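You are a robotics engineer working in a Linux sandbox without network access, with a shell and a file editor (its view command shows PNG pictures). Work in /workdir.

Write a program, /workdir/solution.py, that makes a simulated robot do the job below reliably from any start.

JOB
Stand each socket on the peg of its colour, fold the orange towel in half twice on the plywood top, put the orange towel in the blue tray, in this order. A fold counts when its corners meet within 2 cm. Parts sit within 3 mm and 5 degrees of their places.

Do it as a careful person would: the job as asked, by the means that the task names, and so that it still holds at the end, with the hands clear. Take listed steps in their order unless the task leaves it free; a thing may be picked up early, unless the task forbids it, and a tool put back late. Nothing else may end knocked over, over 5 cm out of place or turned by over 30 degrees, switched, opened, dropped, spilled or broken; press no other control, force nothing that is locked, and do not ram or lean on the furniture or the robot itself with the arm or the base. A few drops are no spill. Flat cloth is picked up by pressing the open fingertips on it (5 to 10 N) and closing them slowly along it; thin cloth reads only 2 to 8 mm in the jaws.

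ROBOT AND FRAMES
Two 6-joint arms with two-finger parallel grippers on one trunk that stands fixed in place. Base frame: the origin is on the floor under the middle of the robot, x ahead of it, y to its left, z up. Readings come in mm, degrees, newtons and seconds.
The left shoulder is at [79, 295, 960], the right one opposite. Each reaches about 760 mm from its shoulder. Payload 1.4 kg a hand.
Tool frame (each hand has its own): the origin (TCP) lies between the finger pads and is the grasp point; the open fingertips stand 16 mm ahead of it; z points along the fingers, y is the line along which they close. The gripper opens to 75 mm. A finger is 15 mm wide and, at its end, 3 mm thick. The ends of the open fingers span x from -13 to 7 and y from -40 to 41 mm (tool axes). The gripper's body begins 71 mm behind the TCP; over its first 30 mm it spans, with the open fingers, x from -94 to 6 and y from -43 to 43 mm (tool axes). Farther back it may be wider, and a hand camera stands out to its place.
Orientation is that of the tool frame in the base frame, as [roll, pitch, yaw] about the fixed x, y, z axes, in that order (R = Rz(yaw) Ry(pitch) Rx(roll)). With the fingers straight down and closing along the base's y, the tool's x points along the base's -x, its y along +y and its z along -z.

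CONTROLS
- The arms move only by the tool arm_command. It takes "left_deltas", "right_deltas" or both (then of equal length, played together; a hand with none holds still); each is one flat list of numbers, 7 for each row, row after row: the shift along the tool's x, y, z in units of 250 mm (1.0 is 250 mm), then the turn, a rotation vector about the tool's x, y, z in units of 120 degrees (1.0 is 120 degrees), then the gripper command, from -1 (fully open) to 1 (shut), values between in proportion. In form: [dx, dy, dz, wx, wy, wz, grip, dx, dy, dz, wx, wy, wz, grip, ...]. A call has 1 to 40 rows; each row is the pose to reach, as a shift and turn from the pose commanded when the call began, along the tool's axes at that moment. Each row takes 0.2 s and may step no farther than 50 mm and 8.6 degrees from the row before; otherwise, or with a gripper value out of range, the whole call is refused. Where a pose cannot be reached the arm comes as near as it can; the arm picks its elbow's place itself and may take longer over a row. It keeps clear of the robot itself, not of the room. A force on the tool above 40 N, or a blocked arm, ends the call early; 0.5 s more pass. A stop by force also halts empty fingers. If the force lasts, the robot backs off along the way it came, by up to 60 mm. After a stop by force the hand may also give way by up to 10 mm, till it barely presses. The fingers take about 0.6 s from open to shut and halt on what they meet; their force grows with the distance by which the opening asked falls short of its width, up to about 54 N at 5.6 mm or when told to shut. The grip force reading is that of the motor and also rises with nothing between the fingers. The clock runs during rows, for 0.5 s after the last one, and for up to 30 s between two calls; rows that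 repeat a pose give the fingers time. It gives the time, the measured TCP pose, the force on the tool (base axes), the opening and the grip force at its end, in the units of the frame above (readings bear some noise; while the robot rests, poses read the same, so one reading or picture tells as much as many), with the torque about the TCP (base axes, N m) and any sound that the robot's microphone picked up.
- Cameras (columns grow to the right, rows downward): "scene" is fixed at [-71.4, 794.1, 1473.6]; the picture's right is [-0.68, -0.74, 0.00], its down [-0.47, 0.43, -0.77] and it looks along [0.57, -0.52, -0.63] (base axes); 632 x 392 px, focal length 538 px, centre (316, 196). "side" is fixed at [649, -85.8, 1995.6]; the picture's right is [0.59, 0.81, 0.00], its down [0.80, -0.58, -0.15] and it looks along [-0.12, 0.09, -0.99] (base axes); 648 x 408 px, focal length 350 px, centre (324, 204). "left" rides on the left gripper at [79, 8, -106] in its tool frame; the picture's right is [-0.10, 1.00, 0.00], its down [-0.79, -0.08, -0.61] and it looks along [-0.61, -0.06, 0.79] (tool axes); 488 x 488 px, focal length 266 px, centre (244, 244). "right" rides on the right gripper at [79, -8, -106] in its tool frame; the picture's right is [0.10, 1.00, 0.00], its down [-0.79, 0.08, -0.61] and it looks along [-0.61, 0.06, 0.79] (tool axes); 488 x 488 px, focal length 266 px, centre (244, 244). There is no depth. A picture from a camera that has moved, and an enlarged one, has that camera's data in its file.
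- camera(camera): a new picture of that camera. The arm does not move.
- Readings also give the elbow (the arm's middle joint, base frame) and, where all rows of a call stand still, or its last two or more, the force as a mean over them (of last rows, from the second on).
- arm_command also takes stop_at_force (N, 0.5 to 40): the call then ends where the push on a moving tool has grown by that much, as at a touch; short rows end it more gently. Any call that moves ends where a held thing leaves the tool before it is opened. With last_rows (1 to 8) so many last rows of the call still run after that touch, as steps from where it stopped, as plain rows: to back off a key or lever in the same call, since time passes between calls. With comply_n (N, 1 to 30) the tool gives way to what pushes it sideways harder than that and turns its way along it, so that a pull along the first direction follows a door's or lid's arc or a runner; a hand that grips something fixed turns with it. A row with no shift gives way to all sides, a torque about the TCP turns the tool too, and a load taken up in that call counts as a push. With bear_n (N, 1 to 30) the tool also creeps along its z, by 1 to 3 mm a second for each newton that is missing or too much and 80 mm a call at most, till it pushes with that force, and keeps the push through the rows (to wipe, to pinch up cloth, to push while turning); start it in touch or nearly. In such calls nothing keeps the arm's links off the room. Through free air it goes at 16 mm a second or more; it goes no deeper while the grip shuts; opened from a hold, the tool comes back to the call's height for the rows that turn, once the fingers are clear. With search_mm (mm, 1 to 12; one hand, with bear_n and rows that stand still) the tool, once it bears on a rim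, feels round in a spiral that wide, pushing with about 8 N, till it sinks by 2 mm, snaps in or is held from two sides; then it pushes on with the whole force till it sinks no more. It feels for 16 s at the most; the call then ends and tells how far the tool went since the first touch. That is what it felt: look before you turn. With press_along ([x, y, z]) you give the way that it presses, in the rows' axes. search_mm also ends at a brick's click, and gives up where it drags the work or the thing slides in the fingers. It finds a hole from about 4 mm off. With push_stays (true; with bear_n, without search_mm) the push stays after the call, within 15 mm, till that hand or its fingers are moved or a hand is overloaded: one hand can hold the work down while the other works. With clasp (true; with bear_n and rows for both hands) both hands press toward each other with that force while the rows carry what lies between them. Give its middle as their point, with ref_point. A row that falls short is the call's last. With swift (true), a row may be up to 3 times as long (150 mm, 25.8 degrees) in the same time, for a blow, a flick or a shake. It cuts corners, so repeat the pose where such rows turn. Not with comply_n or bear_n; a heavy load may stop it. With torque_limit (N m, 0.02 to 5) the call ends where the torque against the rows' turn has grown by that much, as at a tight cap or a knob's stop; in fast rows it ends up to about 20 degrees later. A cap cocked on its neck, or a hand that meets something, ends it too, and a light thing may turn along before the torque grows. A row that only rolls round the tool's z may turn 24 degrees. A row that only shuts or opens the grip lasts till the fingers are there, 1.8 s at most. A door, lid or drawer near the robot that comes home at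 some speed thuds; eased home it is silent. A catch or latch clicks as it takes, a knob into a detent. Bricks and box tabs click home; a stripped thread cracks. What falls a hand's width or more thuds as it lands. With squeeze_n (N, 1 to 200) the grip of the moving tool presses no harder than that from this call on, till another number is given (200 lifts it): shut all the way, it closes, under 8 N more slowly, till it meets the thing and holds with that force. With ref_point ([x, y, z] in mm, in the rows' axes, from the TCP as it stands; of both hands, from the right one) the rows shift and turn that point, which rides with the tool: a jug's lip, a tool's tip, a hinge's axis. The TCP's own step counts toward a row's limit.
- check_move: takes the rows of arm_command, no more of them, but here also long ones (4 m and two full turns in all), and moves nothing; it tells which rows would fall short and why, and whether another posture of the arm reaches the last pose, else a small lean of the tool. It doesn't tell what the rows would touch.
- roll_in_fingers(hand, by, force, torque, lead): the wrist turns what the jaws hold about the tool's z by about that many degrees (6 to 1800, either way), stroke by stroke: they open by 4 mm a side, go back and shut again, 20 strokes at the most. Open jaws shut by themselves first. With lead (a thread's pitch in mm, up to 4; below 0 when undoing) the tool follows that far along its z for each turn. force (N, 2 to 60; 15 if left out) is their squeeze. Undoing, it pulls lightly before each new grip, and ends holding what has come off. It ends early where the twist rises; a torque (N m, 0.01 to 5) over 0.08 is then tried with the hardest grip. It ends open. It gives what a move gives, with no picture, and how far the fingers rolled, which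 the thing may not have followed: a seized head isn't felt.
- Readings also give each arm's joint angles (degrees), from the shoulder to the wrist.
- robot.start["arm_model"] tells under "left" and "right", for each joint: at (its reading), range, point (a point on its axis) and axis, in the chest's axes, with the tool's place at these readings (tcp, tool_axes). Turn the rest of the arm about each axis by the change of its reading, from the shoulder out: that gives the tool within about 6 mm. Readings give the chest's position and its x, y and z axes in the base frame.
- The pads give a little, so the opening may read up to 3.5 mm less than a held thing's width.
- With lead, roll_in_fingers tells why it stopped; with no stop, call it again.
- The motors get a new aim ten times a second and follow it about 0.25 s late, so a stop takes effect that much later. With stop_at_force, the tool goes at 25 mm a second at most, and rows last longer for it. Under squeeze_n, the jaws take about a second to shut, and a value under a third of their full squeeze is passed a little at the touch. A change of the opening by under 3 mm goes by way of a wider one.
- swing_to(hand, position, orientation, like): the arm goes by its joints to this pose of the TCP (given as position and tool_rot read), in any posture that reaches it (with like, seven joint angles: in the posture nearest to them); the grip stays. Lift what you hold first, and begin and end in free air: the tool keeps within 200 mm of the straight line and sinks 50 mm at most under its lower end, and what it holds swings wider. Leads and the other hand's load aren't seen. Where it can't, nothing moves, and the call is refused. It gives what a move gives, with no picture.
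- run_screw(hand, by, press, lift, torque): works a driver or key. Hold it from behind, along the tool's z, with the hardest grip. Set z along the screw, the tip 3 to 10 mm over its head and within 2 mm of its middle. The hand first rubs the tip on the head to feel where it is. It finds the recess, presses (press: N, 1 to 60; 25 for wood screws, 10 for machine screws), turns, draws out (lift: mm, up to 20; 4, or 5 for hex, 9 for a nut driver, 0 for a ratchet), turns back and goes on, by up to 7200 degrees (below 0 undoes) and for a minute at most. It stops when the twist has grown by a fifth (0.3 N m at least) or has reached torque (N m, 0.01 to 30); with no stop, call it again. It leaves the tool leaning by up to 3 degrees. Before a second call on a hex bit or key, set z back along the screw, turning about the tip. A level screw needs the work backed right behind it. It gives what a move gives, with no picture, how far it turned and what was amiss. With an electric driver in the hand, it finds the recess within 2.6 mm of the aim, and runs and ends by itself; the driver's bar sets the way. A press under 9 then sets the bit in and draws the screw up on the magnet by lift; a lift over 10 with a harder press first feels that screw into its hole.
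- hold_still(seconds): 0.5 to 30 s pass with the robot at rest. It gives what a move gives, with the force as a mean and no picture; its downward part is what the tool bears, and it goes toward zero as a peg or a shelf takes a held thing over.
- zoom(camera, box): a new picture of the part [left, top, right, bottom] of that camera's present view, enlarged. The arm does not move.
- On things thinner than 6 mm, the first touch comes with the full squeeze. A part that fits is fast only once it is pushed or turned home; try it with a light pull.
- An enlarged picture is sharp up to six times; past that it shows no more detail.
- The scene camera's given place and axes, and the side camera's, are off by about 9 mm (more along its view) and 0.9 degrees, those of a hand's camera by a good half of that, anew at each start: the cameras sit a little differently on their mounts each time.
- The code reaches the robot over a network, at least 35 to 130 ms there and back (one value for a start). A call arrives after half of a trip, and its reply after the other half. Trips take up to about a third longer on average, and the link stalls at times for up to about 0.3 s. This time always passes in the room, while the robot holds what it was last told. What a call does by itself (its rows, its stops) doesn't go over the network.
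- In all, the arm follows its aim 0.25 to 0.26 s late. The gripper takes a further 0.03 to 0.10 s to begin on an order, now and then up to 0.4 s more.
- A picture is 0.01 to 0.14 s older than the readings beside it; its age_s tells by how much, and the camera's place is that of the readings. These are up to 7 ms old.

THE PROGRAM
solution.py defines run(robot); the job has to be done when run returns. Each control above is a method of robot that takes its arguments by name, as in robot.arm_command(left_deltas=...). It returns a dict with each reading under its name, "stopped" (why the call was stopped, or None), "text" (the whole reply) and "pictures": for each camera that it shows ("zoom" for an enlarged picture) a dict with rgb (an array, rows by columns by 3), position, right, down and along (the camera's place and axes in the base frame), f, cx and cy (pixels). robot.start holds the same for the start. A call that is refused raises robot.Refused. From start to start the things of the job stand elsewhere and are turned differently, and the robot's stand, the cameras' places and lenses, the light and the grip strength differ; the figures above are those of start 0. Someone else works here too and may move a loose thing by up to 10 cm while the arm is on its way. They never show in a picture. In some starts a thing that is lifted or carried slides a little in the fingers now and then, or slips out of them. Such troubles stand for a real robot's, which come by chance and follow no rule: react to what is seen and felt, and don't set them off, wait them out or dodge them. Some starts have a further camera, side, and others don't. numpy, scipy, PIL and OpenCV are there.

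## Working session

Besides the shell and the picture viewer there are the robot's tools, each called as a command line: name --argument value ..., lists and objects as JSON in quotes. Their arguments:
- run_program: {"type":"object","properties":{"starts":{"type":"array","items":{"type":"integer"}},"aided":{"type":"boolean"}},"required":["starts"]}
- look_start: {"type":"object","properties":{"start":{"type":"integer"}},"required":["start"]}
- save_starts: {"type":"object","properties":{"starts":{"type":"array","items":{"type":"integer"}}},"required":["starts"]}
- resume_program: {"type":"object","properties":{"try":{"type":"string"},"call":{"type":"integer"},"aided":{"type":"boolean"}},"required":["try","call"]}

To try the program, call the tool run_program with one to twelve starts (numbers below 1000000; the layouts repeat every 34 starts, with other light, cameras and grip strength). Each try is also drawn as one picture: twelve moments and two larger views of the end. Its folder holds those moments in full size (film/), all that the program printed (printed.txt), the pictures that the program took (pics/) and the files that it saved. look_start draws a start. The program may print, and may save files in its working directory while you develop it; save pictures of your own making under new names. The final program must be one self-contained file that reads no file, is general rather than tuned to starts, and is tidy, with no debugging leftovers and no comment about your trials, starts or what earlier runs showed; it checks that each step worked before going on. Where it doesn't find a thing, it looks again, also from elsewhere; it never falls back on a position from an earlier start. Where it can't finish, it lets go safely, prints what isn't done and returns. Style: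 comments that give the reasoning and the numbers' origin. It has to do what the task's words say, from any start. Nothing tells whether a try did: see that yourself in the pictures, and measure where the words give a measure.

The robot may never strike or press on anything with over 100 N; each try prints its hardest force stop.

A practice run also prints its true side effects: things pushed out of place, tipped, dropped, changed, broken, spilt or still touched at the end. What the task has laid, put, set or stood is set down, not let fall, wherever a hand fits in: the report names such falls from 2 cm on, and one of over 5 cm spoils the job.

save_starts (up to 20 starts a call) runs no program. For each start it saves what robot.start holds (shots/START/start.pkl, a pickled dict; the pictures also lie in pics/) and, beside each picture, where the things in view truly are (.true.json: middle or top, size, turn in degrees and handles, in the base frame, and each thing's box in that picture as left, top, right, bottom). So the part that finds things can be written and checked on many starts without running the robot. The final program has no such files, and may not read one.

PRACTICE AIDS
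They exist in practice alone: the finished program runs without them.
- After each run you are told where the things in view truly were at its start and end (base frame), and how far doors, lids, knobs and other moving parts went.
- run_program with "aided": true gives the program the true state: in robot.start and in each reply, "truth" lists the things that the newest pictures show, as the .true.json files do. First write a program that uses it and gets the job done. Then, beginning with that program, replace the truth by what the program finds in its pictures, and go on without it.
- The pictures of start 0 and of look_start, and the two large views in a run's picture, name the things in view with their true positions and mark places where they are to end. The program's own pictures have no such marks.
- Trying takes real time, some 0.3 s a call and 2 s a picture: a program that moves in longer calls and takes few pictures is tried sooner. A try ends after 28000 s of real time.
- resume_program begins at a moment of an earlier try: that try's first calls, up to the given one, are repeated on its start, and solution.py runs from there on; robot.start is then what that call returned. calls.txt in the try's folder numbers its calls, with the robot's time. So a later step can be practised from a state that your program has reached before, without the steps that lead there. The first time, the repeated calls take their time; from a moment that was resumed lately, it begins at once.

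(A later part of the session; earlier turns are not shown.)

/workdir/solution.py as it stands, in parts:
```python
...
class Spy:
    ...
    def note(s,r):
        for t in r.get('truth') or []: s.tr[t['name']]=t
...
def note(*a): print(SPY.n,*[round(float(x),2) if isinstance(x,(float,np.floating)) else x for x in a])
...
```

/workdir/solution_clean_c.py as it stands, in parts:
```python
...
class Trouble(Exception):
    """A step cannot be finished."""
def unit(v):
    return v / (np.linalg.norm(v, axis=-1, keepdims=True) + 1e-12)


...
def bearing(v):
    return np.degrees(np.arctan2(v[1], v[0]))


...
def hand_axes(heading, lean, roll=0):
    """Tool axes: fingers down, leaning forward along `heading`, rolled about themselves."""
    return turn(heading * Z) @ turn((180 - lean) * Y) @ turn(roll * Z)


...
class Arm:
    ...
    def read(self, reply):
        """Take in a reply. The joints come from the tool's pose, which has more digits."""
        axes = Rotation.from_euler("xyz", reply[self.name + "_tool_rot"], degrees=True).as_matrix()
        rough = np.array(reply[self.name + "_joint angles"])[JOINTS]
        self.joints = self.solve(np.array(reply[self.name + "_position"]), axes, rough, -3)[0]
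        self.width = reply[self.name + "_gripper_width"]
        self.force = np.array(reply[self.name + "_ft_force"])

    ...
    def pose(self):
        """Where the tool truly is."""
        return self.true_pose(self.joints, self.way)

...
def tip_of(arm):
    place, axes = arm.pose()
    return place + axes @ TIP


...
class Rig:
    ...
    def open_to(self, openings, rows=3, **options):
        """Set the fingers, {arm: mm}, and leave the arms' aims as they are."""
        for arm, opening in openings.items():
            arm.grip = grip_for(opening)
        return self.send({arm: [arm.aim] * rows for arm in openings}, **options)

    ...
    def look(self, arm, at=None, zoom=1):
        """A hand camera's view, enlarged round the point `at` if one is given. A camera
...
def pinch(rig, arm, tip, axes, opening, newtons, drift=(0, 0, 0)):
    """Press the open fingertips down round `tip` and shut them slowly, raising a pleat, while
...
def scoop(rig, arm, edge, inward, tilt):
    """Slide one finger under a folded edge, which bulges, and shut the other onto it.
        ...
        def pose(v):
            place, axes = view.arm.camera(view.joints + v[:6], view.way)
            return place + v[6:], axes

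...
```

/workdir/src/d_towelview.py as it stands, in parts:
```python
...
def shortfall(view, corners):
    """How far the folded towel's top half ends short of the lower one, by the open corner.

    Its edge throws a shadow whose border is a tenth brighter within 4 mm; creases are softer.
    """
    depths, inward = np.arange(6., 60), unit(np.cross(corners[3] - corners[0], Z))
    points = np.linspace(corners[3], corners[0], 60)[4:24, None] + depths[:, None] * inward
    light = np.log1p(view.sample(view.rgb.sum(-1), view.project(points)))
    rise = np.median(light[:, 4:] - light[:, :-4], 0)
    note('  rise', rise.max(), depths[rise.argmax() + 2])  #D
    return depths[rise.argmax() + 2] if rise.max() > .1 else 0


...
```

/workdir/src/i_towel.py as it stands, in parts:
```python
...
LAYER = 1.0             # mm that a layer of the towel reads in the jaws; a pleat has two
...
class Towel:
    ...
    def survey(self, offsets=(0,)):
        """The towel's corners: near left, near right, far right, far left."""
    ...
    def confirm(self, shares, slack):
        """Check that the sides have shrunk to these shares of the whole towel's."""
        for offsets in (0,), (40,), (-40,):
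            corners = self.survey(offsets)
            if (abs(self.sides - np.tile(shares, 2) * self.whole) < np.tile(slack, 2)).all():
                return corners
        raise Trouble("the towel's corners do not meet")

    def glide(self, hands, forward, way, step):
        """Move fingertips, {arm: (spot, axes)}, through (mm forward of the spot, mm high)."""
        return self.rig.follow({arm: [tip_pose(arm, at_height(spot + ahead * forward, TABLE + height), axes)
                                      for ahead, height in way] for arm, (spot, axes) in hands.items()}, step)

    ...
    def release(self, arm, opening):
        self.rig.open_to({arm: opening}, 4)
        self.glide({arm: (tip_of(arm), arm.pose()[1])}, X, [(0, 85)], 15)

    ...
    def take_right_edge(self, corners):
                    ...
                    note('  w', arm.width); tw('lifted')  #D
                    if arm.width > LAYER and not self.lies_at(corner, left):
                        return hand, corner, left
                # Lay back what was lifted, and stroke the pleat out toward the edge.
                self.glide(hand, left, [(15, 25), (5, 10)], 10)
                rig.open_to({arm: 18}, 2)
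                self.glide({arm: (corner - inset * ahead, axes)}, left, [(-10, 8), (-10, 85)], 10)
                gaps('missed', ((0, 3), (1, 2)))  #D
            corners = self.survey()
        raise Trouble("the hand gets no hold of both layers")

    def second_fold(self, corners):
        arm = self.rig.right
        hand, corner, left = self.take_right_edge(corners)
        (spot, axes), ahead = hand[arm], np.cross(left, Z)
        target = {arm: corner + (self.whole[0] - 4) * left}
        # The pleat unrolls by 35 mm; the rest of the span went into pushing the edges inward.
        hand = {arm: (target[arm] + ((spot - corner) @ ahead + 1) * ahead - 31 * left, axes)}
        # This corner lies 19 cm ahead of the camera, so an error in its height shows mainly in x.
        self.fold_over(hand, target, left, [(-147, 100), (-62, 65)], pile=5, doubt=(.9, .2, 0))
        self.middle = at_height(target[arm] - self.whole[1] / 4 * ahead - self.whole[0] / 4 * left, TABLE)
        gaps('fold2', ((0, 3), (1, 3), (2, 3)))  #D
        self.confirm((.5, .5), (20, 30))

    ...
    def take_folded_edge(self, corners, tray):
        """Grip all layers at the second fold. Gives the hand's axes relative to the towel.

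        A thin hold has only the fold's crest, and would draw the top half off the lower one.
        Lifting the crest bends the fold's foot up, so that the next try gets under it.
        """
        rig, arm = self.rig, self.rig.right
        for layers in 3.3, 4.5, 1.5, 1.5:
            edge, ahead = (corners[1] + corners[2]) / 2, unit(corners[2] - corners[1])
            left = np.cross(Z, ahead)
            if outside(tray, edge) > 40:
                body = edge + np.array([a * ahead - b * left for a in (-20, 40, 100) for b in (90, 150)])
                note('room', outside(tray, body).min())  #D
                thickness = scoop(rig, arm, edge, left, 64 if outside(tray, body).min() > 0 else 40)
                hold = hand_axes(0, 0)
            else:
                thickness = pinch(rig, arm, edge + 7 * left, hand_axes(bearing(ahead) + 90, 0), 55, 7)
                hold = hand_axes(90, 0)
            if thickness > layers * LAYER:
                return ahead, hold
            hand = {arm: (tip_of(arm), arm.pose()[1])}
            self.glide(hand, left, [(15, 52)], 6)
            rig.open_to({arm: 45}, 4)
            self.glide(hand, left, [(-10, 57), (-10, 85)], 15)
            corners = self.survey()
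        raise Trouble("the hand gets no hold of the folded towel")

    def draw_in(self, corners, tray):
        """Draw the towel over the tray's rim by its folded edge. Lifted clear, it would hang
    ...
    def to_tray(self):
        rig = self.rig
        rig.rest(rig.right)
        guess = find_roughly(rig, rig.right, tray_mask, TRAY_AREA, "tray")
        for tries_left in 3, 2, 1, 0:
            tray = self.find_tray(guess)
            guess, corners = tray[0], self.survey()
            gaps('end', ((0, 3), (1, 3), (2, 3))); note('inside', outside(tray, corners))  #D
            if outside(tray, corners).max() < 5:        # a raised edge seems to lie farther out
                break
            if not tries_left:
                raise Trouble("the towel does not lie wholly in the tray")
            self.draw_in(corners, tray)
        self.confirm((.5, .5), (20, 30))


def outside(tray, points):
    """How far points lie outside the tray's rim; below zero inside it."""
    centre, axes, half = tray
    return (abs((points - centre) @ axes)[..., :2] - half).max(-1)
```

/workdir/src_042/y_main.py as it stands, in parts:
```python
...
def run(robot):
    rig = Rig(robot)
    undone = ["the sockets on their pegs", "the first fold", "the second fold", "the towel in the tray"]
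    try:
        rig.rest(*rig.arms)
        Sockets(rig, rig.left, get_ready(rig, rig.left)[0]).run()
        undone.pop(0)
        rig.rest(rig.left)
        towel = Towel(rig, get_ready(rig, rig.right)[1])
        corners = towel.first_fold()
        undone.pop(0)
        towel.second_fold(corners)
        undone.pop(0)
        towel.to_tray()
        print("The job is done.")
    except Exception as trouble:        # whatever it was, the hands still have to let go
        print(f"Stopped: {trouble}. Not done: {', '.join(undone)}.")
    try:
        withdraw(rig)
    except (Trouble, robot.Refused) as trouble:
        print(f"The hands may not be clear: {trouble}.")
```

```bash
cd /workdir && python - <<'E'
s=open('src/d_towelview.py').read()
s=s.replace('''    Its edge throws a shadow whose border is a tenth brighter within 4 mm; creases are softer.
    """''','''    Its edge throws a shadow, at whose border the light rises by over a tenth within 4 mm;
    creases are softer. The edge stands up a little, and so hides about 7 mm of the gap.
    """''').replace("return depths[rise.argmax() + 2] if rise.max() > .1 else 0","return depths[rise.argmax() + 2] + 7 if rise.max() > .1 else 0")
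open('src/d_towelview.py','w').write(s)
s=open('src/i_towel.py').read()
a=s.index('        for layers in 3.3, 4.5'); b=s.index('            corners = self.survey()\n        raise Trouble("the hand gets no hold of the folded towel")')
s=s[:a]+'''        for layers in 3.3, 4.5, 1.5, 1.5:       # a crest reads up to 3 layers, and 4 once bent
            edge, ahead = (corners[1] + corners[2]) / 2, unit(corners[2] - corners[1])
            left = np.cross(Z, ahead)
            if outside(tray, edge) > 40:
                body = edge + np.array([a * ahead - b * left for a in (-20, 40, 100) for b in (90, 150)])
                note('room', outside(tray, body).min())  #D
                if scoop(rig, arm, edge, left, 64 if outside(tray, body).min() > 0 else 40) > layers * LAYER:
                    return ahead, hand_axes(0, 0)
                hand = {arm: (tip_of(arm), arm.pose()[1])}
                self.glide(hand, left, [(15, 52)], 6)
                rig.open_to({arm: 45}, 4)
                self.glide(hand, left, [(-10, 57), (-10, 85)], 15)
            else:                       # the tray leaves no room to scoop
                thickness = pinch(rig, arm, edge + 7 * left, hand_axes(bearing(ahead) + 90, 0), 55, 7)
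                if thickness > min(layers, 2.5) * LAYER:
                    return ahead, hand_axes(90, 0)
                self.release(arm, 45)
'''+s[b:]
s=s.replace('''        # The pleat unrolls by 35 mm; the rest of the span went into pushing the edges inward.
''','''        # The pleat unrolls by 37 mm; the rest of the span went into pushing the edges inward.
        # Laying the top half 6 mm too far raises the fold's foot enough for a finger to get under.
''').replace("* ahead - 31 * left, axes)}","* ahead + (6 - 37) * left, axes)}")
s=s.replace('''            self.draw_in(corners, tray)
        self.confirm((.5, .5), (20, 30))
''','''            self.draw_in(corners, tray)
        corners = self.confirm((.5, .5), (20, 30))
        if shortfall(rig.look(rig.right), corners) >= 20:
            raise Trouble("the towel lies in the tray, but its halves have slid 2 cm apart")
''')
open('src/i_towel.py','w').write(s)
s=open('src/y_main.py').read()
s=s.replace('"the towel in the tray"]','"the folded towel in the tray"]')
open('src/y_main.py','w').write(s)
E
bash dev/final.sh; python dev/unused.py solution.py; diff solution_clean_c.py solution.py; cp solution.py solution_clean_d.py
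```

```text
 1800 11842 91115 solution.py
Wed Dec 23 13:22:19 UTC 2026
669a670,682
> def shortfall(view, corners):
>     """How far the folded towel's top half ends short of the lower one, by the open corner.
> 
>     Its edge throws a shadow, at whose border the light rises by over a tenth within 4 mm;
>     creases are softer. The edge stands up a little, and so hides about 7 mm of the gap.
>     """
>     depths, inward = np.arange(6., 60), unit(np.cross(corners[3] - corners[0], Z))
>     points = np.linspace(corners[3], corners[0], 60)[4:24, None] + depths[:, None] * inward
>     light = np.log1p(view.sample(view.rgb.sum(-1), view.project(points)))
>     rise = np.median(light[:, 4:] - light[:, :-4], 0)
>     return depths[rise.argmax() + 2] + 7 if rise.max() > .1 else 0
> 
> 
1668,1669c1681,1683
<         # The pleat unrolls by 35 mm; the rest of the span went into pushing the edges inward.
<         hand = {arm: (target[arm] + ((spot - corner) @ ahead + 1) * ahead - 35 * left, axes)}
---
>         # The pleat unrolls by 37 mm; the rest of the span went into pushing the edges inward.
>         # Laying the top half 6 mm too far raises the fold's foot enough for a finger to get under.
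>         hand = {arm: (target[arm] + ((spot - corner) @ ahead + 1) * ahead + (6 - 37) * left, axes)}
1685c1699,1703
<         """Grip all layers at the second fold. Gives the hand's axes relative to the towel."""
---
>         """Grip all layers at the second fold. Gives the hand's axes relative to the towel.
> 
>         A thin hold has only the fold's crest, and would draw the top half off the lower one.
>         Lifting the crest bends the fold's foot up, so that the next try gets under it.
>         """
1687c1705
<         for attempt in range(4):
---
>         for layers in 3.3, 4.5, 1.5, 1.5:       # a crest reads up to 3 layers, and 4 once bent
1690c1708
<             if attempt < 2 and outside(tray, edge) > 40:
---
>             if outside(tray, edge) > 40:
1692,1694c1710,1716
<                 thickness = scoop(rig, arm, edge, left, 64 if outside(tray, body).min() > 0 else 40)
<                 hold = hand_axes(0, 0)
<             else:
---
>                 if scoop(rig, arm, edge, left, 64 if outside(tray, body).min() > 0 else 40) > layers * LAYER:
>                     return ahead, hand_axes(0, 0)
>                 hand = {arm: (tip_of(arm), arm.pose()[1])}
>                 self.glide(hand, left, [(15, 52)], 6)
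>                 rig.open_to({arm: 45}, 4)
>                 self.glide(hand, left, [(-10, 57), (-10, 85)], 15)
>             else:                       # the tray leaves no room to scoop
1696,1699c1718,1720
<                 hold = hand_axes(90, 0)
<             if thickness > (1.5 if attempt else 2.5) * LAYER:
<                 return ahead, hold
<             self.release(arm, 45)
---
>                 if thickness > min(layers, 2.5) * LAYER:
>                     return ahead, hand_axes(90, 0)
>                 self.release(arm, 45)
1734c1755,1757
<         self.confirm((.5, .5), (20, 30))
---
>         corners = self.confirm((.5, .5), (20, 30))
>         if shortfall(rig.look(rig.right), corners) >= 20:
>             raise Trouble("the towel lies in the tray, but its halves have slid 2 cm apart")
1759c1782
<     undone = ["the sockets on their pegs", "the first fold", "the second fold", "the towel in the tray"]
---
>     undone = ["the sockets on their pegs", "the first fold", "the second fold", "the folded towel in the tray"]
```

run_program --starts '[321,322,323,324,325,326,327,328,329,330,331,332]'

```text
start 321: the program ran to its end; ended at 366 s after 237 calls; force stops 0; side effects: none; picture: runs/072_start321/film.png
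truly, at the start (base frame, mm): orange banded socket middle [375.0, 99.0, 754.0], turned 15.0 degrees; purple banded socket middle [406.0, 336.0, 754.0], turned 24.0 degrees; yellow banded socket middle [376.0, 149.0, 754.0], turned -79.0 degrees; green banded socket middle [432.0, 279.0, 754.0], turned 164.0 degrees; blue banded socket middle [473.0, 156.0, 754.0], turned -162.0 degrees; red banded socket middle [391.0, 218.0, 754.0], turned 33.0 degrees; white banded socket middle [440.0, 475.0, 754.0], turned -9.0 degrees; orange towel middle [530.0, -85.0, 736.0], its own corners [[350.0, 79.0, 736.0], [395.0, -288.0, 736.0], [710.0, -250.0, 736.0], [664.0, 117.0, 736.0]], 99% lying open; plywood top top [580.0, -70.0, 735.0], turned -90.0 degrees; blue tray top [484.0, -467.0, 739.0], turned -91.0 degrees
truly, at the end (base frame, mm): orange banded socket middle [553.0, 379.0, 766.0], turned 57.0 degrees; purple banded socket middle [554.0, 344.0, 766.0], turned 23.0 degrees; yellow banded socket middle [554.0, 309.0, 766.0], turned -52.0 degrees; green banded socket middle [553.0, 272.0, 766.0], turned 165.0 degrees; blue banded socket middle [554.0, 234.0, 766.0], turned -150.0 degrees; red banded socket middle [554.0, 195.0, 766.0], turned 37.0 degrees; white banded socket middle [554.0, 152.0, 766.0], turned -52.0 degrees; orange towel middle [480.0, -469.0, 743.0], its own corners [[556.0, -380.0, 741.0], [557.0, -379.0, 743.0], [557.0, -381.0, 746.0], [558.0, -382.0, 740.0]], 26% lying open; plywood top top [580.0, -70.0, 735.0], turned -90.0 degrees; blue tray top [484.0, -467.0, 739.0], turned -91.0 degrees; blue tray middle [484.0, -467.0, 750.0], turned -91.0 degrees
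The job is done.

start 322: the program ran to its end; ended at 583 s after 392 calls; force stops 0; side effects: none; picture: runs/072_start322/film.png
truly, at the start (base frame, mm): orange banded socket middle [403.0, 542.0, 754.0], turned 162.0 degrees; purple banded socket middle [349.0, 279.0, 754.0], turned -16.0 degrees; yellow banded socket middle [431.0, 261.0, 754.0], turned -140.0 degrees; green banded socket middle [397.0, 182.0, 754.0], turned -163.0 degrees; blue banded socket middle [371.0, 365.0, 754.0], turned -144.0 degrees; red banded socket middle [426.0, 435.0, 754.0], turned -36.0 degrees; white banded socket middle [471.0, 511.0, 754.0], turned -59.0 degrees; orange towel middle [480.0, -35.0, 736.0], its own corners [[300.0, 129.0, 736.0], [345.0, -238.0, 736.0], [660.0, -200.0, 736.0], [614.0, 167.0, 736.0]], 99% lying open; plywood top top [530.0, -20.0, 735.0], turned -90.0 degrees; blue tray top [516.0, -402.0, 739.0], turned -79.0 degrees
truly, at the end (base frame, mm): orange banded socket middle [504.0, 428.0, 766.0], turned 125.0 degrees; purple banded socket middle [505.0, 394.0, 766.0], turned -1.0 degrees; yellow banded socket middle [505.0, 359.0, 766.0], turned -133.0 degrees; green banded socket middle [504.0, 322.0, 766.0], turned -162.0 degrees; blue banded socket middle [505.0, 284.0, 766.0], turned -151.0 degrees; red banded socket middle [504.0, 245.0, 766.0], turned -82.0 degrees; white banded socket middle [504.0, 202.0, 766.0], turned -99.0 degrees; orange towel middle [506.0, -404.0, 743.0], its own corners [[562.0, -303.0, 741.0], [567.0, -301.0, 742.0], [566.0, -302.0, 745.0], [567.0, -307.0, 740.0]], 26% lying open; plywood top top [530.0, -20.0, 735.0], turned -90.0 degrees; blue tray top [516.0, -402.0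, 739.0], turned -79.0 degrees; blue tray middle [516.0, -402.0, 750.0], turned -79.0 degrees; socket set leaflet middle [666.0, 387.0, 868.0], turned -88.0 degrees
Setback: the orange socket has slipped from the fingers.
Setback: the green socket has slipped from the fingers.
Setback: the orange socket lies on its side.
Setback: the orange socket lies on its side.
The job is done.

start 323: the program ran to its end; ended at 476 s after 281 calls; force stops 0; side effects: none; picture: runs/072_start323/film.png
truly, at the start (base frame, mm): orange banded socket middle [473.0, 525.0, 754.0], turned -108.0 degrees; purple banded socket middle [368.0, 272.0, 754.0], turned 28.0 degrees; yellow banded socket middle [446.0, 249.0, 754.0], turned 142.0 degrees; green banded socket middle [361.0, 319.0, 754.0], turned 26.0 degrees; blue banded socket middle [385.0, 456.0, 754.0], turned 117.0 degrees; red banded socket middle [515.0, 585.0, 754.0], turned 56.0 degrees; white banded socket middle [426.0, 384.0, 754.0], turned 0.0 degrees; orange towel middle [530.0, 15.0, 736.0], its own corners [[350.0, 179.0, 736.0], [395.0, -188.0, 736.0], [710.0, -150.0, 736.0], [664.0, 217.0, 736.0]], 99% lying open; plywood top top [580.0, 30.0, 735.0], turned -90.0 degrees; blue tray top [595.0, -376.0, 739.0], turned -99.0 degrees; socket set leaflet middle [734.0, 435.0, 868.0], turned -90.0 degrees
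truly, at the end (base frame, mm): orange banded socket middle [554.0, 479.0, 766.0], turned -117.0 degrees; purple banded socket middle [555.0, 444.0, 766.0], turned 52.0 degrees; yellow banded socket middle [554.0, 409.0, 766.0], turned 162.0 degrees; green banded socket middle [554.0, 372.0, 766.0], turned 32.0 degrees; blue banded socket middle [555.0, 334.0, 766.0], turned 96.0 degrees; red banded socket middle [554.0, 295.0, 766.0], turned 23.0 degrees; white banded socket middle [554.0, 252.0, 766.0], turned -18.0 degrees; orange towel middle [585.0, -376.0, 743.0], its own corners [[676.0, -314.0, 741.0], [687.0, -309.0, 740.0], [687.0, -310.0, 743.0], [680.0, -318.0, 740.0]], 26% lying open; plywood top top [580.0, 30.0, 735.0], turned -90.0 degrees; blue tray top [595.0, -376.0, 739.0], turned -99.0 degrees; blue tray middle [595.0, -376.0, 750.0], turned -99.0 degrees
The job is done.

start 324: the program ran to its end; ended at 442 s after 289 calls; force stops 0; side effects: none; picture: runs/072_start324/film.png
truly, at the start (base frame, mm): orange banded socket middle [429.0, 282.0, 754.0], turned 116.0 degrees; purple banded socket middle [360.0, 333.0, 754.0], turned 176.0 degrees; yellow banded socket middle [304.0, 321.0, 754.0], turned -100.0 degrees; green banded socket middle [302.0, 479.0, 754.0], turned -143.0 degrees; blue banded socket middle [356.0, 289.0, 754.0], turned -77.0 degrees; red banded socket middle [378.0, 431.0, 754.0], turned -2.0 degrees; white banded socket middle [375.0, 487.0, 754.0], turned -21.0 degrees; orange towel middle [480.0, 15.0, 736.0], its own corners [[300.0, 179.0, 736.0], [345.0, -188.0, 736.0], [660.0, -150.0, 736.0], [614.0, 217.0, 736.0]], 99% lying open; plywood top top [530.0, 30.0, 735.0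], turned -90.0 degrees; blue tray top [587.0, -355.0, 739.0], turned -70.0 degrees
truly, at the end (base frame, mm): orange banded socket middle [504.0, 479.0, 766.0], turned 140.0 degrees; purple banded socket middle [504.0, 445.0, 766.0], turned 162.0 degrees; yellow banded socket middle [504.0, 408.0, 766.0], turned -94.0 degrees; green banded socket middle [504.0, 371.0, 766.0], turned -171.0 degrees; blue banded socket middle [504.0, 334.0, 766.0], turned -70.0 degrees; red banded socket middle [504.0, 295.0, 766.0], turned -24.0 degrees; white banded socket middle [504.0, 252.0, 766.0], turned -58.0 degrees; orange towel middle [581.0, -358.0, 743.0], its own corners [[634.0, -256.0, 741.0], [639.0, -251.0, 742.0], [637.0, -252.0, 745.0], [635.0, -258.0, 740.0]], 26% lying open; plywood top top [530.0, 30.0, 735.0], turned -90.0 degrees; blue tray top [587.0, -355.0, 739.0], turned -70.0 degrees; blue tray middle [587.0, -355.0, 750.0], turned -70.0 degrees; socket set leaflet middle [684.0, 435.0, 868.0], turned -90.0 degrees
Setback: the yellow socket has slipped from the fingers.
Setback: the yellow socket lies on its side.
The job is done.

start 325: the program ran to its end; ended at 414 s after 273 calls; force stops 0; side effects: none; picture: runs/072_start325/film.png
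truly, at the start (base frame, mm): orange banded socket middle [301.0, 406.0, 754.0], turned 25.0 degrees; purple banded socket middle [318.0, 279.0, 754.0], turned 147.0 degrees; yellow banded socket middle [340.0, 511.0, 754.0], turned -141.0 degrees; green banded socket middle [345.0, 337.0, 754.0], turned -17.0 degrees; blue banded socket middle [282.0, 189.0, 754.0], turned -131.0 degrees; red banded socket middle [276.0, 352.0, 754.0], turned 159.0 degrees; white banded socket middle [368.0, 222.0, 754.0], turned 152.0 degrees; orange towel middle [430.0, -35.0, 736.0], its own corners [[250.0, 129.0, 736.0], [295.0, -238.0, 736.0], [610.0, -200.0, 736.0], [564.0, 167.0, 736.0]], 99% lying open; plywood top top [480.0, -20.0, 735.0], turned -90.0 degrees; blue tray top [478.0, -423.0, 739.0], turned -86.0 degrees; socket set leaflet middle [621.0, 391.0, 868.0], turned -92.0 degrees
truly, at the end (base frame, mm): orange banded socket middle [454.0, 429.0, 766.0], turned -15.0 degrees; purple banded socket middle [455.0, 394.0, 766.0], turned 165.0 degrees; yellow banded socket middle [454.0, 359.0, 766.0], turned -170.0 degrees; green banded socket middle [454.0, 321.0, 766.0], turned -21.0 degrees; blue banded socket middle [454.0, 284.0, 766.0], turned -114.0 degrees; red banded socket middle [454.0, 245.0, 766.0], turned 119.0 degrees; white banded socket middle [454.0, 202.0, 766.0], turned 153.0 degrees; orange towel middle [476.0, -419.0, 743.0], its own corners [[544.0, -323.0, 741.0], [543.0, -323.0, 743.0], [542.0, -323.0, 745.0], [547.0, -328.0, 740.0]], 26% lying open; plywood top top [480.0, -20.0, 735.0], turned -90.0 degrees; blue tray top [478.0, -423.0, 739.0], turned -86.0 degrees; blue tray middle [478.0, -423.0, 750.0], turned -86.0 degrees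; socket set leaflet middle [621.0, 391.0, 868.0], turned -92.0 degrees
The job is done.

start 326: the program ran to its end; ended at 381 s after 273 calls; force stops 0; side effects: none; picture: runs/072_start326/film.png
truly, at the start (base frame, mm): orange banded socket middle [276.0, 151.0, 754.0], turned -7.0 degrees; purple banded socket middle [359.0, 266.0, 754.0], turned 20.0 degrees; yellow banded socket middle [256.0, 216.0, 754.0], turned -163.0 degrees; green banded socket middle [484.0, 496.0, 754.0], turned -32.0 degrees; blue banded socket middle [330.0, 210.0, 754.0], turned -117.0 degrees; red banded socket middle [339.0, 362.0, 754.0], turned 150.0 degrees; white banded socket middle [276.0, 372.0, 754.0], turned 169.0 degrees; orange towel middle [430.0, -35.0, 736.0], its own corners [[250.0, 129.0, 736.0], [295.0, -238.0, 736.0], [610.0, -200.0, 736.0], [564.0, 167.0, 736.0]], 99% lying open; plywood top top [480.0, -20.0, 735.0], turned -90.0 degrees; blue tray top [484.0, -432.0, 739.0], turned -82.0 degrees; socket set leaflet middle [634.0, 385.0, 868.0], turned -90.0 degrees
truly, at the end (base frame, mm): orange banded socket middle [454.0, 428.0, 766.0], turned 48.0 degrees; purple banded socket middle [454.0, 394.0, 766.0], turned 42.0 degrees; yellow banded socket middle [454.0, 359.0, 766.0], turned -130.0 degrees; green banded socket middle [455.0, 322.0, 766.0], turned -53.0 degrees; blue banded socket middle [455.0, 283.0, 766.0], turned -101.0 degrees; red banded socket middle [454.0, 245.0, 766.0], turned 133.0 degrees; white banded socket middle [454.0, 202.0, 766.0], turned 117.0 degrees; orange towel middle [477.0, -427.0, 743.0], its own corners [[538.0, -329.0, 741.0], [536.0, -324.0, 743.0], [536.0, -325.0,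 745.0], [539.0, -331.0, 740.0]], 26% lying open; plywood top top [480.0, -20.0, 735.0], turned -90.0 degrees; blue tray top [484.0, -432.0, 739.0], turned -82.0 degrees; blue tray middle [484.0, -432.0, 750.0], turned -82.0 degrees; socket set leaflet middle [634.0, 385.0, 868.0], turned -90.0 degrees
The job is done.

start 327: the program ran to its end; ended at 403 s after 246 calls; force stops 0; side effects: none; picture: runs/072_start327/film.png
truly, at the start (base frame, mm): orange banded socket middle [457.0, 336.0, 754.0], turned -82.0 degrees; purple banded socket middle [360.0, 496.0, 754.0], turned 116.0 degrees; yellow banded socket middle [373.0, 261.0, 754.0], turned -10.0 degrees; green banded socket middle [429.0, 522.0, 754.0], turned 172.0 degrees; blue banded socket middle [376.0, 372.0, 754.0], turned 98.0 degrees; red banded socket middle [371.0, 314.0, 754.0], turned 92.0 degrees; white banded socket middle [534.0, 548.0, 754.0], turned 127.0 degrees; orange towel middle [530.0, 15.0, 736.0], its own corners [[350.0, 179.0, 736.0], [395.0, -188.0, 736.0], [710.0, -150.0, 736.0], [664.0, 217.0, 736.0]], 99% lying open; plywood top top [580.0, 30.0, 735.0], turned -90.0 degrees; blue tray top [579.0, -394.0, 739.0], turned -95.0 degrees
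truly, at the end (base frame, mm): orange banded socket middle [553.0, 479.0, 766.0], turned -66.0 degrees; purple banded socket middle [554.0, 445.0, 766.0], turned 98.0 degrees; yellow banded socket middle [554.0, 409.0, 766.0], turned 10.0 degrees; green banded socket middle [553.0, 372.0, 766.0], turned 152.0 degrees; blue banded socket middle [554.0, 335.0, 766.0], turned 88.0 degrees; red banded socket middle [554.0, 295.0, 766.0], turned 90.0 degrees; white banded socket middle [553.0, 252.0, 766.0], turned 94.0 degrees; orange towel middle [565.0, -378.0, 743.0], its own corners [[649.0, -302.0, 741.0], [657.0, -300.0, 742.0], [656.0, -301.0, 747.0], [653.0, -306.0, 740.0]], 26% lying open; plywood top top [580.0, 30.0, 735.0], turned -90.0 degrees; blue tray top [579.0, -394.0, 739.0], turned -95.0 degrees; blue tray middle [579.0, -394.0, 750.0], turned -95.0 degrees
The job is done.

start 328: the program ran to its end; ended at 397 s after 257 calls; force stops 0; side effects: none; picture: runs/072_start328/film.png
truly, at the start (base frame, mm): orange banded socket middle [360.0, 418.0, 754.0], turned -12.0 degrees; purple banded socket middle [284.0, 426.0, 754.0], turned -123.0 degrees; yellow banded socket middle [320.0, 167.0, 754.0], turned -56.0 degrees; green banded socket middle [367.0, 337.0, 754.0], turned 7.0 degrees; blue banded socket middle [351.0, 284.0, 754.0], turned -12.0 degrees; red banded socket middle [380.0, 140.0, 754.0], turned 143.0 degrees; white banded socket middle [397.0, 505.0, 754.0], turned -53.0 degrees; orange towel middle [480.0, -85.0, 736.0], its own corners [[300.0, 79.0, 736.0], [345.0, -288.0, 736.0], [660.0, -250.0, 736.0], [614.0, 117.0, 736.0]], 99% lying open; plywood top top [530.0, -70.0, 735.0],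 turned -90.0 degrees; blue tray top [445.0, -459.0, 739.0], turned -101.0 degrees; socket set leaflet middle [666.0, 337.0, 868.0], turned -92.0 degrees
truly, at the end (base frame, mm): orange banded socket middle [504.0, 380.0, 766.0], turned -23.0 degrees; purple banded socket middle [503.0, 345.0, 766.0], turned -167.0 degrees; yellow banded socket middle [504.0, 309.0, 766.0], turned -28.0 degrees; green banded socket middle [504.0, 273.0, 766.0], turned -3.0 degrees; blue banded socket middle [504.0, 233.0, 766.0], turned -17.0 degrees; red banded socket middle [504.0, 195.0, 766.0], turned 159.0 degrees; white banded socket middle [504.0, 152.0, 766.0], turned -100.0 degrees; orange towel middle [444.0, -461.0, 743.0], its own corners [[532.0, -388.0, 741.0], [536.0, -383.0, 743.0], [535.0, -385.0, 746.0], [533.0, -390.0, 740.0]], 26% lying open; plywood top top [530.0, -70.0, 735.0], turned -90.0 degrees; blue tray top [445.0, -459.0, 739.0], turned -101.0 degrees; blue tray middle [445.0, -459.0, 750.0], turned -101.0 degrees; socket set leaflet middle [666.0, 337.0, 868.0], turned -92.0 degrees
The job is done.

start 329: the program ran to its end; ended at 383 s after 255 calls; force stops 0; side effects: none; picture: runs/072_start329/film.png
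truly, at the start (base frame, mm): orange banded socket middle [321.0, 343.0, 754.0], turned 9.0 degrees; purple banded socket middle [307.0, 287.0, 754.0], turned 124.0 degrees; yellow banded socket middle [396.0, 384.0, 754.0], turned -16.0 degrees; green banded socket middle [351.0, 423.0, 754.0], turned 169.0 degrees; blue banded socket middle [328.0, 227.0, 754.0], turned 157.0 degrees; red banded socket middle [385.0, 302.0, 754.0], turned 92.0 degrees; white banded socket middle [485.0, 611.0, 754.0], turned 161.0 degrees; orange towel middle [480.0, 15.0, 736.0], its own corners [[300.0, 179.0, 736.0], [345.0, -188.0, 736.0], [660.0, -150.0, 736.0], [614.0, 217.0, 736.0]], 99% lying open; plywood top top [530.0, 30.0, 735.0], turned -90.0 degrees; blue tray top [512.0, -394.0, 739.0], turned -85.0 degrees; socket set leaflet middle [667.0, 441.0, 868.0], turned -91.0 degrees
truly, at the end (base frame, mm): orange banded socket middle [503.0, 479.0, 766.0], turned 20.0 degrees; purple banded socket middle [504.0, 444.0, 766.0], turned 145.0 degrees; yellow banded socket middle [504.0, 408.0, 766.0], turned -17.0 degrees; green banded socket middle [504.0, 371.0, 766.0], turned 155.0 degrees; blue banded socket middle [504.0, 334.0, 766.0], turned 176.0 degrees; red banded socket middle [504.0, 295.0, 766.0], turned 91.0 degrees; white banded socket middle [504.0, 252.0, 766.0], turned 118.0 degrees; orange towel middle [504.0, -393.0, 743.0], its own corners [[574.0, -302.0, 741.0], [573.0, -295.0, 742.0], [572.0, -297.0, 746.0], [576.0, -303.0, 740.0]], 26% lying open; plywood top top [530.0, 30.0, 735.0], turned -90.0 degrees; blue tray top [512.0, -394.0, 739.0], turned -85.0 degrees; blue tray middle [512.0, -394.0, 750.0], turned -85.0 degrees; socket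 set leaflet middle [667.0, 441.0, 868.0], turned -91.0 degrees
The job is done.

start 330: the program ran to its end; ended at 429 s after 243 calls; force stops 0; side effects: none; picture: runs/072_start330/film.png
truly, at the start (base frame, mm): orange banded socket middle [402.0, 138.0, 754.0], turned 116.0 degrees; purple banded socket middle [471.0, 224.0, 754.0], turned 153.0 degrees; yellow banded socket middle [448.0, 375.0, 754.0], turned 123.0 degrees; green banded socket middle [477.0, 164.0, 754.0], turned 11.0 degrees; blue banded socket middle [358.0, 266.0, 754.0], turned 155.0 degrees; red banded socket middle [433.0, 313.0, 754.0], turned 51.0 degrees; white banded socket middle [447.0, 466.0, 754.0], turned 58.0 degrees; orange towel middle [530.0, -85.0, 736.0], its own corners [[350.0, 79.0, 736.0], [395.0, -288.0, 736.0], [710.0, -250.0, 736.0], [664.0, 117.0, 736.0]], 99% lying open; plywood top top [580.0, -70.0, 735.0], turned -90.0 degrees; blue tray top [513.0, -465.0, 739.0], turned -76.0 degrees
truly, at the end (base frame, mm): orange banded socket middle [554.0, 379.0, 766.0], turned 151.0 degrees; purple banded socket middle [554.0, 344.0, 766.0], turned 168.0 degrees; yellow banded socket middle [554.0, 308.0, 766.0], turned 112.0 degrees; green banded socket middle [554.0, 272.0, 766.0], turned 26.0 degrees; blue banded socket middle [554.0, 234.0, 766.0], turned 147.0 degrees; red banded socket middle [554.0, 195.0, 766.0], turned 38.0 degrees; white banded socket middle [554.0, 153.0, 766.0], turned 18.0 degrees; orange towel middle [519.0, -478.0, 743.0], its own corners [[571.0, -373.0, 742.0], [567.0, -371.0, 742.0], [568.0, -374.0, 746.0], [571.0, -374.0, 740.0]], 26% lying open; plywood top top [580.0, -70.0, 735.0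], turned -90.0 degrees; blue tray top [513.0, -465.0, 739.0], turned -76.0 degrees; blue tray middle [513.0, -465.0, 750.0], turned -76.0 degrees
The job is done.

start 331: the program ran to its end; ended at 3431 s after 2552 calls; force stops 0; side effects: none; picture: runs/072_start331/film.png
truly, at the start (base frame, mm): orange banded socket middle [402.0, 518.0, 754.0], turned 111.0 degrees; purple banded socket middle [375.0, 378.0, 754.0], turned 75.0 degrees; yellow banded socket middle [303.0, 423.0, 754.0], turned 161.0 degrees; green banded socket middle [298.0, 259.0, 754.0], turned -71.0 degrees; blue banded socket middle [247.0, 471.0, 754.0], turned 93.0 degrees; red banded socket middle [350.0, 286.0, 754.0], turned -24.0 degrees; white banded socket middle [356.0, 444.0, 754.0], turned 65.0 degrees; orange towel middle [430.0, 15.0, 736.0], its own corners [[250.0, 179.0, 736.0], [295.0, -188.0, 736.0], [610.0, -150.0, 736.0], [564.0, 217.0, 736.0]], 99% lying open; plywood top top [480.0, 30.0, 735.0], turned -90.0 degrees; blue tray top [503.0, -333.0, 739.0], turned -96.0 degrees
truly, at the end (base frame, mm): orange banded socket middle [453.0, 479.0, 766.0], turned 103.0 degrees; purple banded socket middle [454.0, 445.0, 766.0], turned 83.0 degrees; yellow banded socket middle [454.0, 410.0, 766.0], turned 84.0 degrees; green banded socket middle [454.0, 373.0, 766.0], turned -50.0 degrees; blue banded socket middle [454.0, 334.0, 766.0], turned 21.0 degrees; red banded socket middle [339.0, 288.0, 754.0], turned -26.0 degrees; white banded socket middle [361.0, 369.0, 754.0], turned 26.0 degrees; orange towel middle [430.0, 15.0, 736.0], its own corners [[250.0, 179.0, 736.0], [295.0, -188.0, 736.0], [610.0, -150.0, 736.0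], [564.0, 217.0, 736.0]], 99% lying open; plywood top top [480.0, 30.0, 735.0], turned -90.0 degrees; blue tray top [503.0, -333.0, 739.0], turned -96.0 degrees; blue tray middle [503.0, -333.0, 750.0], turned -96.0 degrees; socket set leaflet middle [634.0, 435.0, 868.0], turned -90.0 degrees
Setback: the yellow socket has slipped from the fingers.
Setback: the yellow socket lies on its side.
Setback: the white socket has slipped from the fingers.
Setback: the white socket has slipped from the fingers.
Stopped: not on their pegs: red, white. Not done: the sockets on their pegs, the first fold, the second fold, the folded towel in the tray.

start 332: the program ran to its end; ended at 344 s after 262 calls; force stops 0; side effects: none; picture: runs/072_start332/film.png
truly, at the start (base frame, mm): orange banded socket middle [466.0, 400.0, 754.0], turned 17.0 degrees; purple banded socket middle [465.0, 340.0, 754.0], turned -66.0 degrees; yellow banded socket middle [484.0, 136.0, 754.0], turned 27.0 degrees; green banded socket middle [464.0, 262.0, 754.0], turned -100.0 degrees; blue banded socket middle [395.0, 346.0, 754.0], turned -134.0 degrees; red banded socket middle [369.0, 239.0, 754.0], turned -68.0 degrees; white banded socket middle [419.0, 163.0, 754.0], turned 169.0 degrees; orange towel middle [530.0, -85.0, 736.0], its own corners [[350.0, 79.0, 736.0], [395.0, -288.0, 736.0], [710.0, -250.0, 736.0], [664.0, 117.0, 736.0]], 99% lying open; plywood top top [580.0, -70.0, 735.0], turned -90.0 degrees; blue tray top [597.0, -482.0, 739.0], turned -100.0 degrees
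truly, at the end (base frame, mm): orange banded socket middle [553.0, 379.0, 766.0], turned 13.0 degrees; purple banded socket middle [553.0, 344.0, 766.0], turned 6.0 degrees; yellow banded socket middle [553.0, 309.0, 766.0], turned 49.0 degrees; green banded socket middle [554.0, 272.0, 766.0], turned -98.0 degrees; blue banded socket middle [554.0, 234.0, 766.0], turned -149.0 degrees; red banded socket middle [554.0, 195.0, 766.0], turned -68.0 degrees; white banded socket middle [554.0, 152.0, 766.0], turned 173.0 degrees; orange towel middle [530.0, -85.0, 736.0], its own corners [[350.0, 79.0, 736.0], [395.0, -288.0, 736.0], [710.0, -250.0, 736.0], [664.0, 117.0, 736.0]], 99% lying open; plywood top top [580.0, -70.0, 735.0], turned -90.0 degrees; blue tray top [597.0, -482.0, 739.0], turned -100.0 degrees; blue tray middle [597.0, -482.0, 750.0], turned -100.0 degrees; socket set leaflet middle [693.0, 339.0, 868.0], turned -91.0 degrees
Setback: the purple socket has slipped from the fingers.
Setback: the purple socket lies on its side.
Setback: the purple socket lies on its side.
Stopped: the right hand's pictures do not agree with each other. Not done: the first fold, the second fold, the folded towel in the tray.
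```

```bash
cd /workdir && for d in runs/072*; do echo "$(basename $d): $(cat $d/printed.txt | tr '\n' ' ')"; done
```

```text
072_start321: The job is done. 
072_start322: Setback: the orange socket has slipped from the fingers. Setback: the green socket has slipped from the fingers. Setback: the orange socket lies on its side. Setback: the orange socket lies on its side. The job is done. 
072_start323: The job is done. 
072_start324: Setback: the yellow socket has slipped from the fingers. Setback: the yellow socket lies on its side. The job is done. 
072_start325: The job is done. 
072_start326: The job is done. 
072_start327: The job is done. 
072_start328: The job is done. 
072_start329: The job is done. 
072_start330: The job is done. 
072_start331: Setback: the yellow socket has slipped from the fingers. Setback: the yellow socket lies on its side. Setback: the white socket has slipped from the fingers. Setback: the white socket has slipped from the fingers. Stopped: not on their pegs: red, white. Not done: the sockets on their pegs, the first fold, the second fold, the folded towel in the tray. 
072_start332: Setback: the purple socket has slipped from the fingers. Setback: the purple socket lies on its side. Setback: the purple socket lies on its side. Stopped: the right hand's pictures do not agree with each other. Not done: the first fold, the second fold, the folded towel in the tray. 
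```

```bash
cd /workdir && ls runs/072_start331 runs/072_start332 && cat runs/072_start331/printed.txt && cat runs/072_start332/printed.txt && ls runs/072_start332/pics | wc -l && ls runs/072_start331/pics | wc -l && wc -l src/*.py
```

```text
runs/072_start331:
calls.txt
film
film.png
pics
printed.txt
solution.py

runs/072_start332:
calls.txt
film
film.png
pics
printed.txt
solution.py
Setback: the yellow socket has slipped from the fingers.
Setback: the yellow socket lies on its side.
Setback: the white socket has slipped from the fingers.
Setback: the white socket has slipped from the fingers.
Stopped: not on their pegs: red, white. Not done: the sockets on their pegs, the first fold, the second fold, the folded towel in the tray.
Setback: the purple socket has slipped from the fingers.
Setback: the purple socket lies on its side.
Setback: the purple socket lies on its side.
Stopped: the right hand's pictures do not agree with each other. Not done: the first fold, the second fold, the folded towel in the tray.
174
1078
   76 src/a_head.py
  126 src/b_arm.py
  364 src/c_view.py
  140 src/d_towelview.py
  236 src/e_rig.py
  101 src/f_survey.py
   55 src/g_cloth.py
  397 src/h_sockets.py
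  306 src/i_towel.py
   35 src/y_main.py
 1836 total
```

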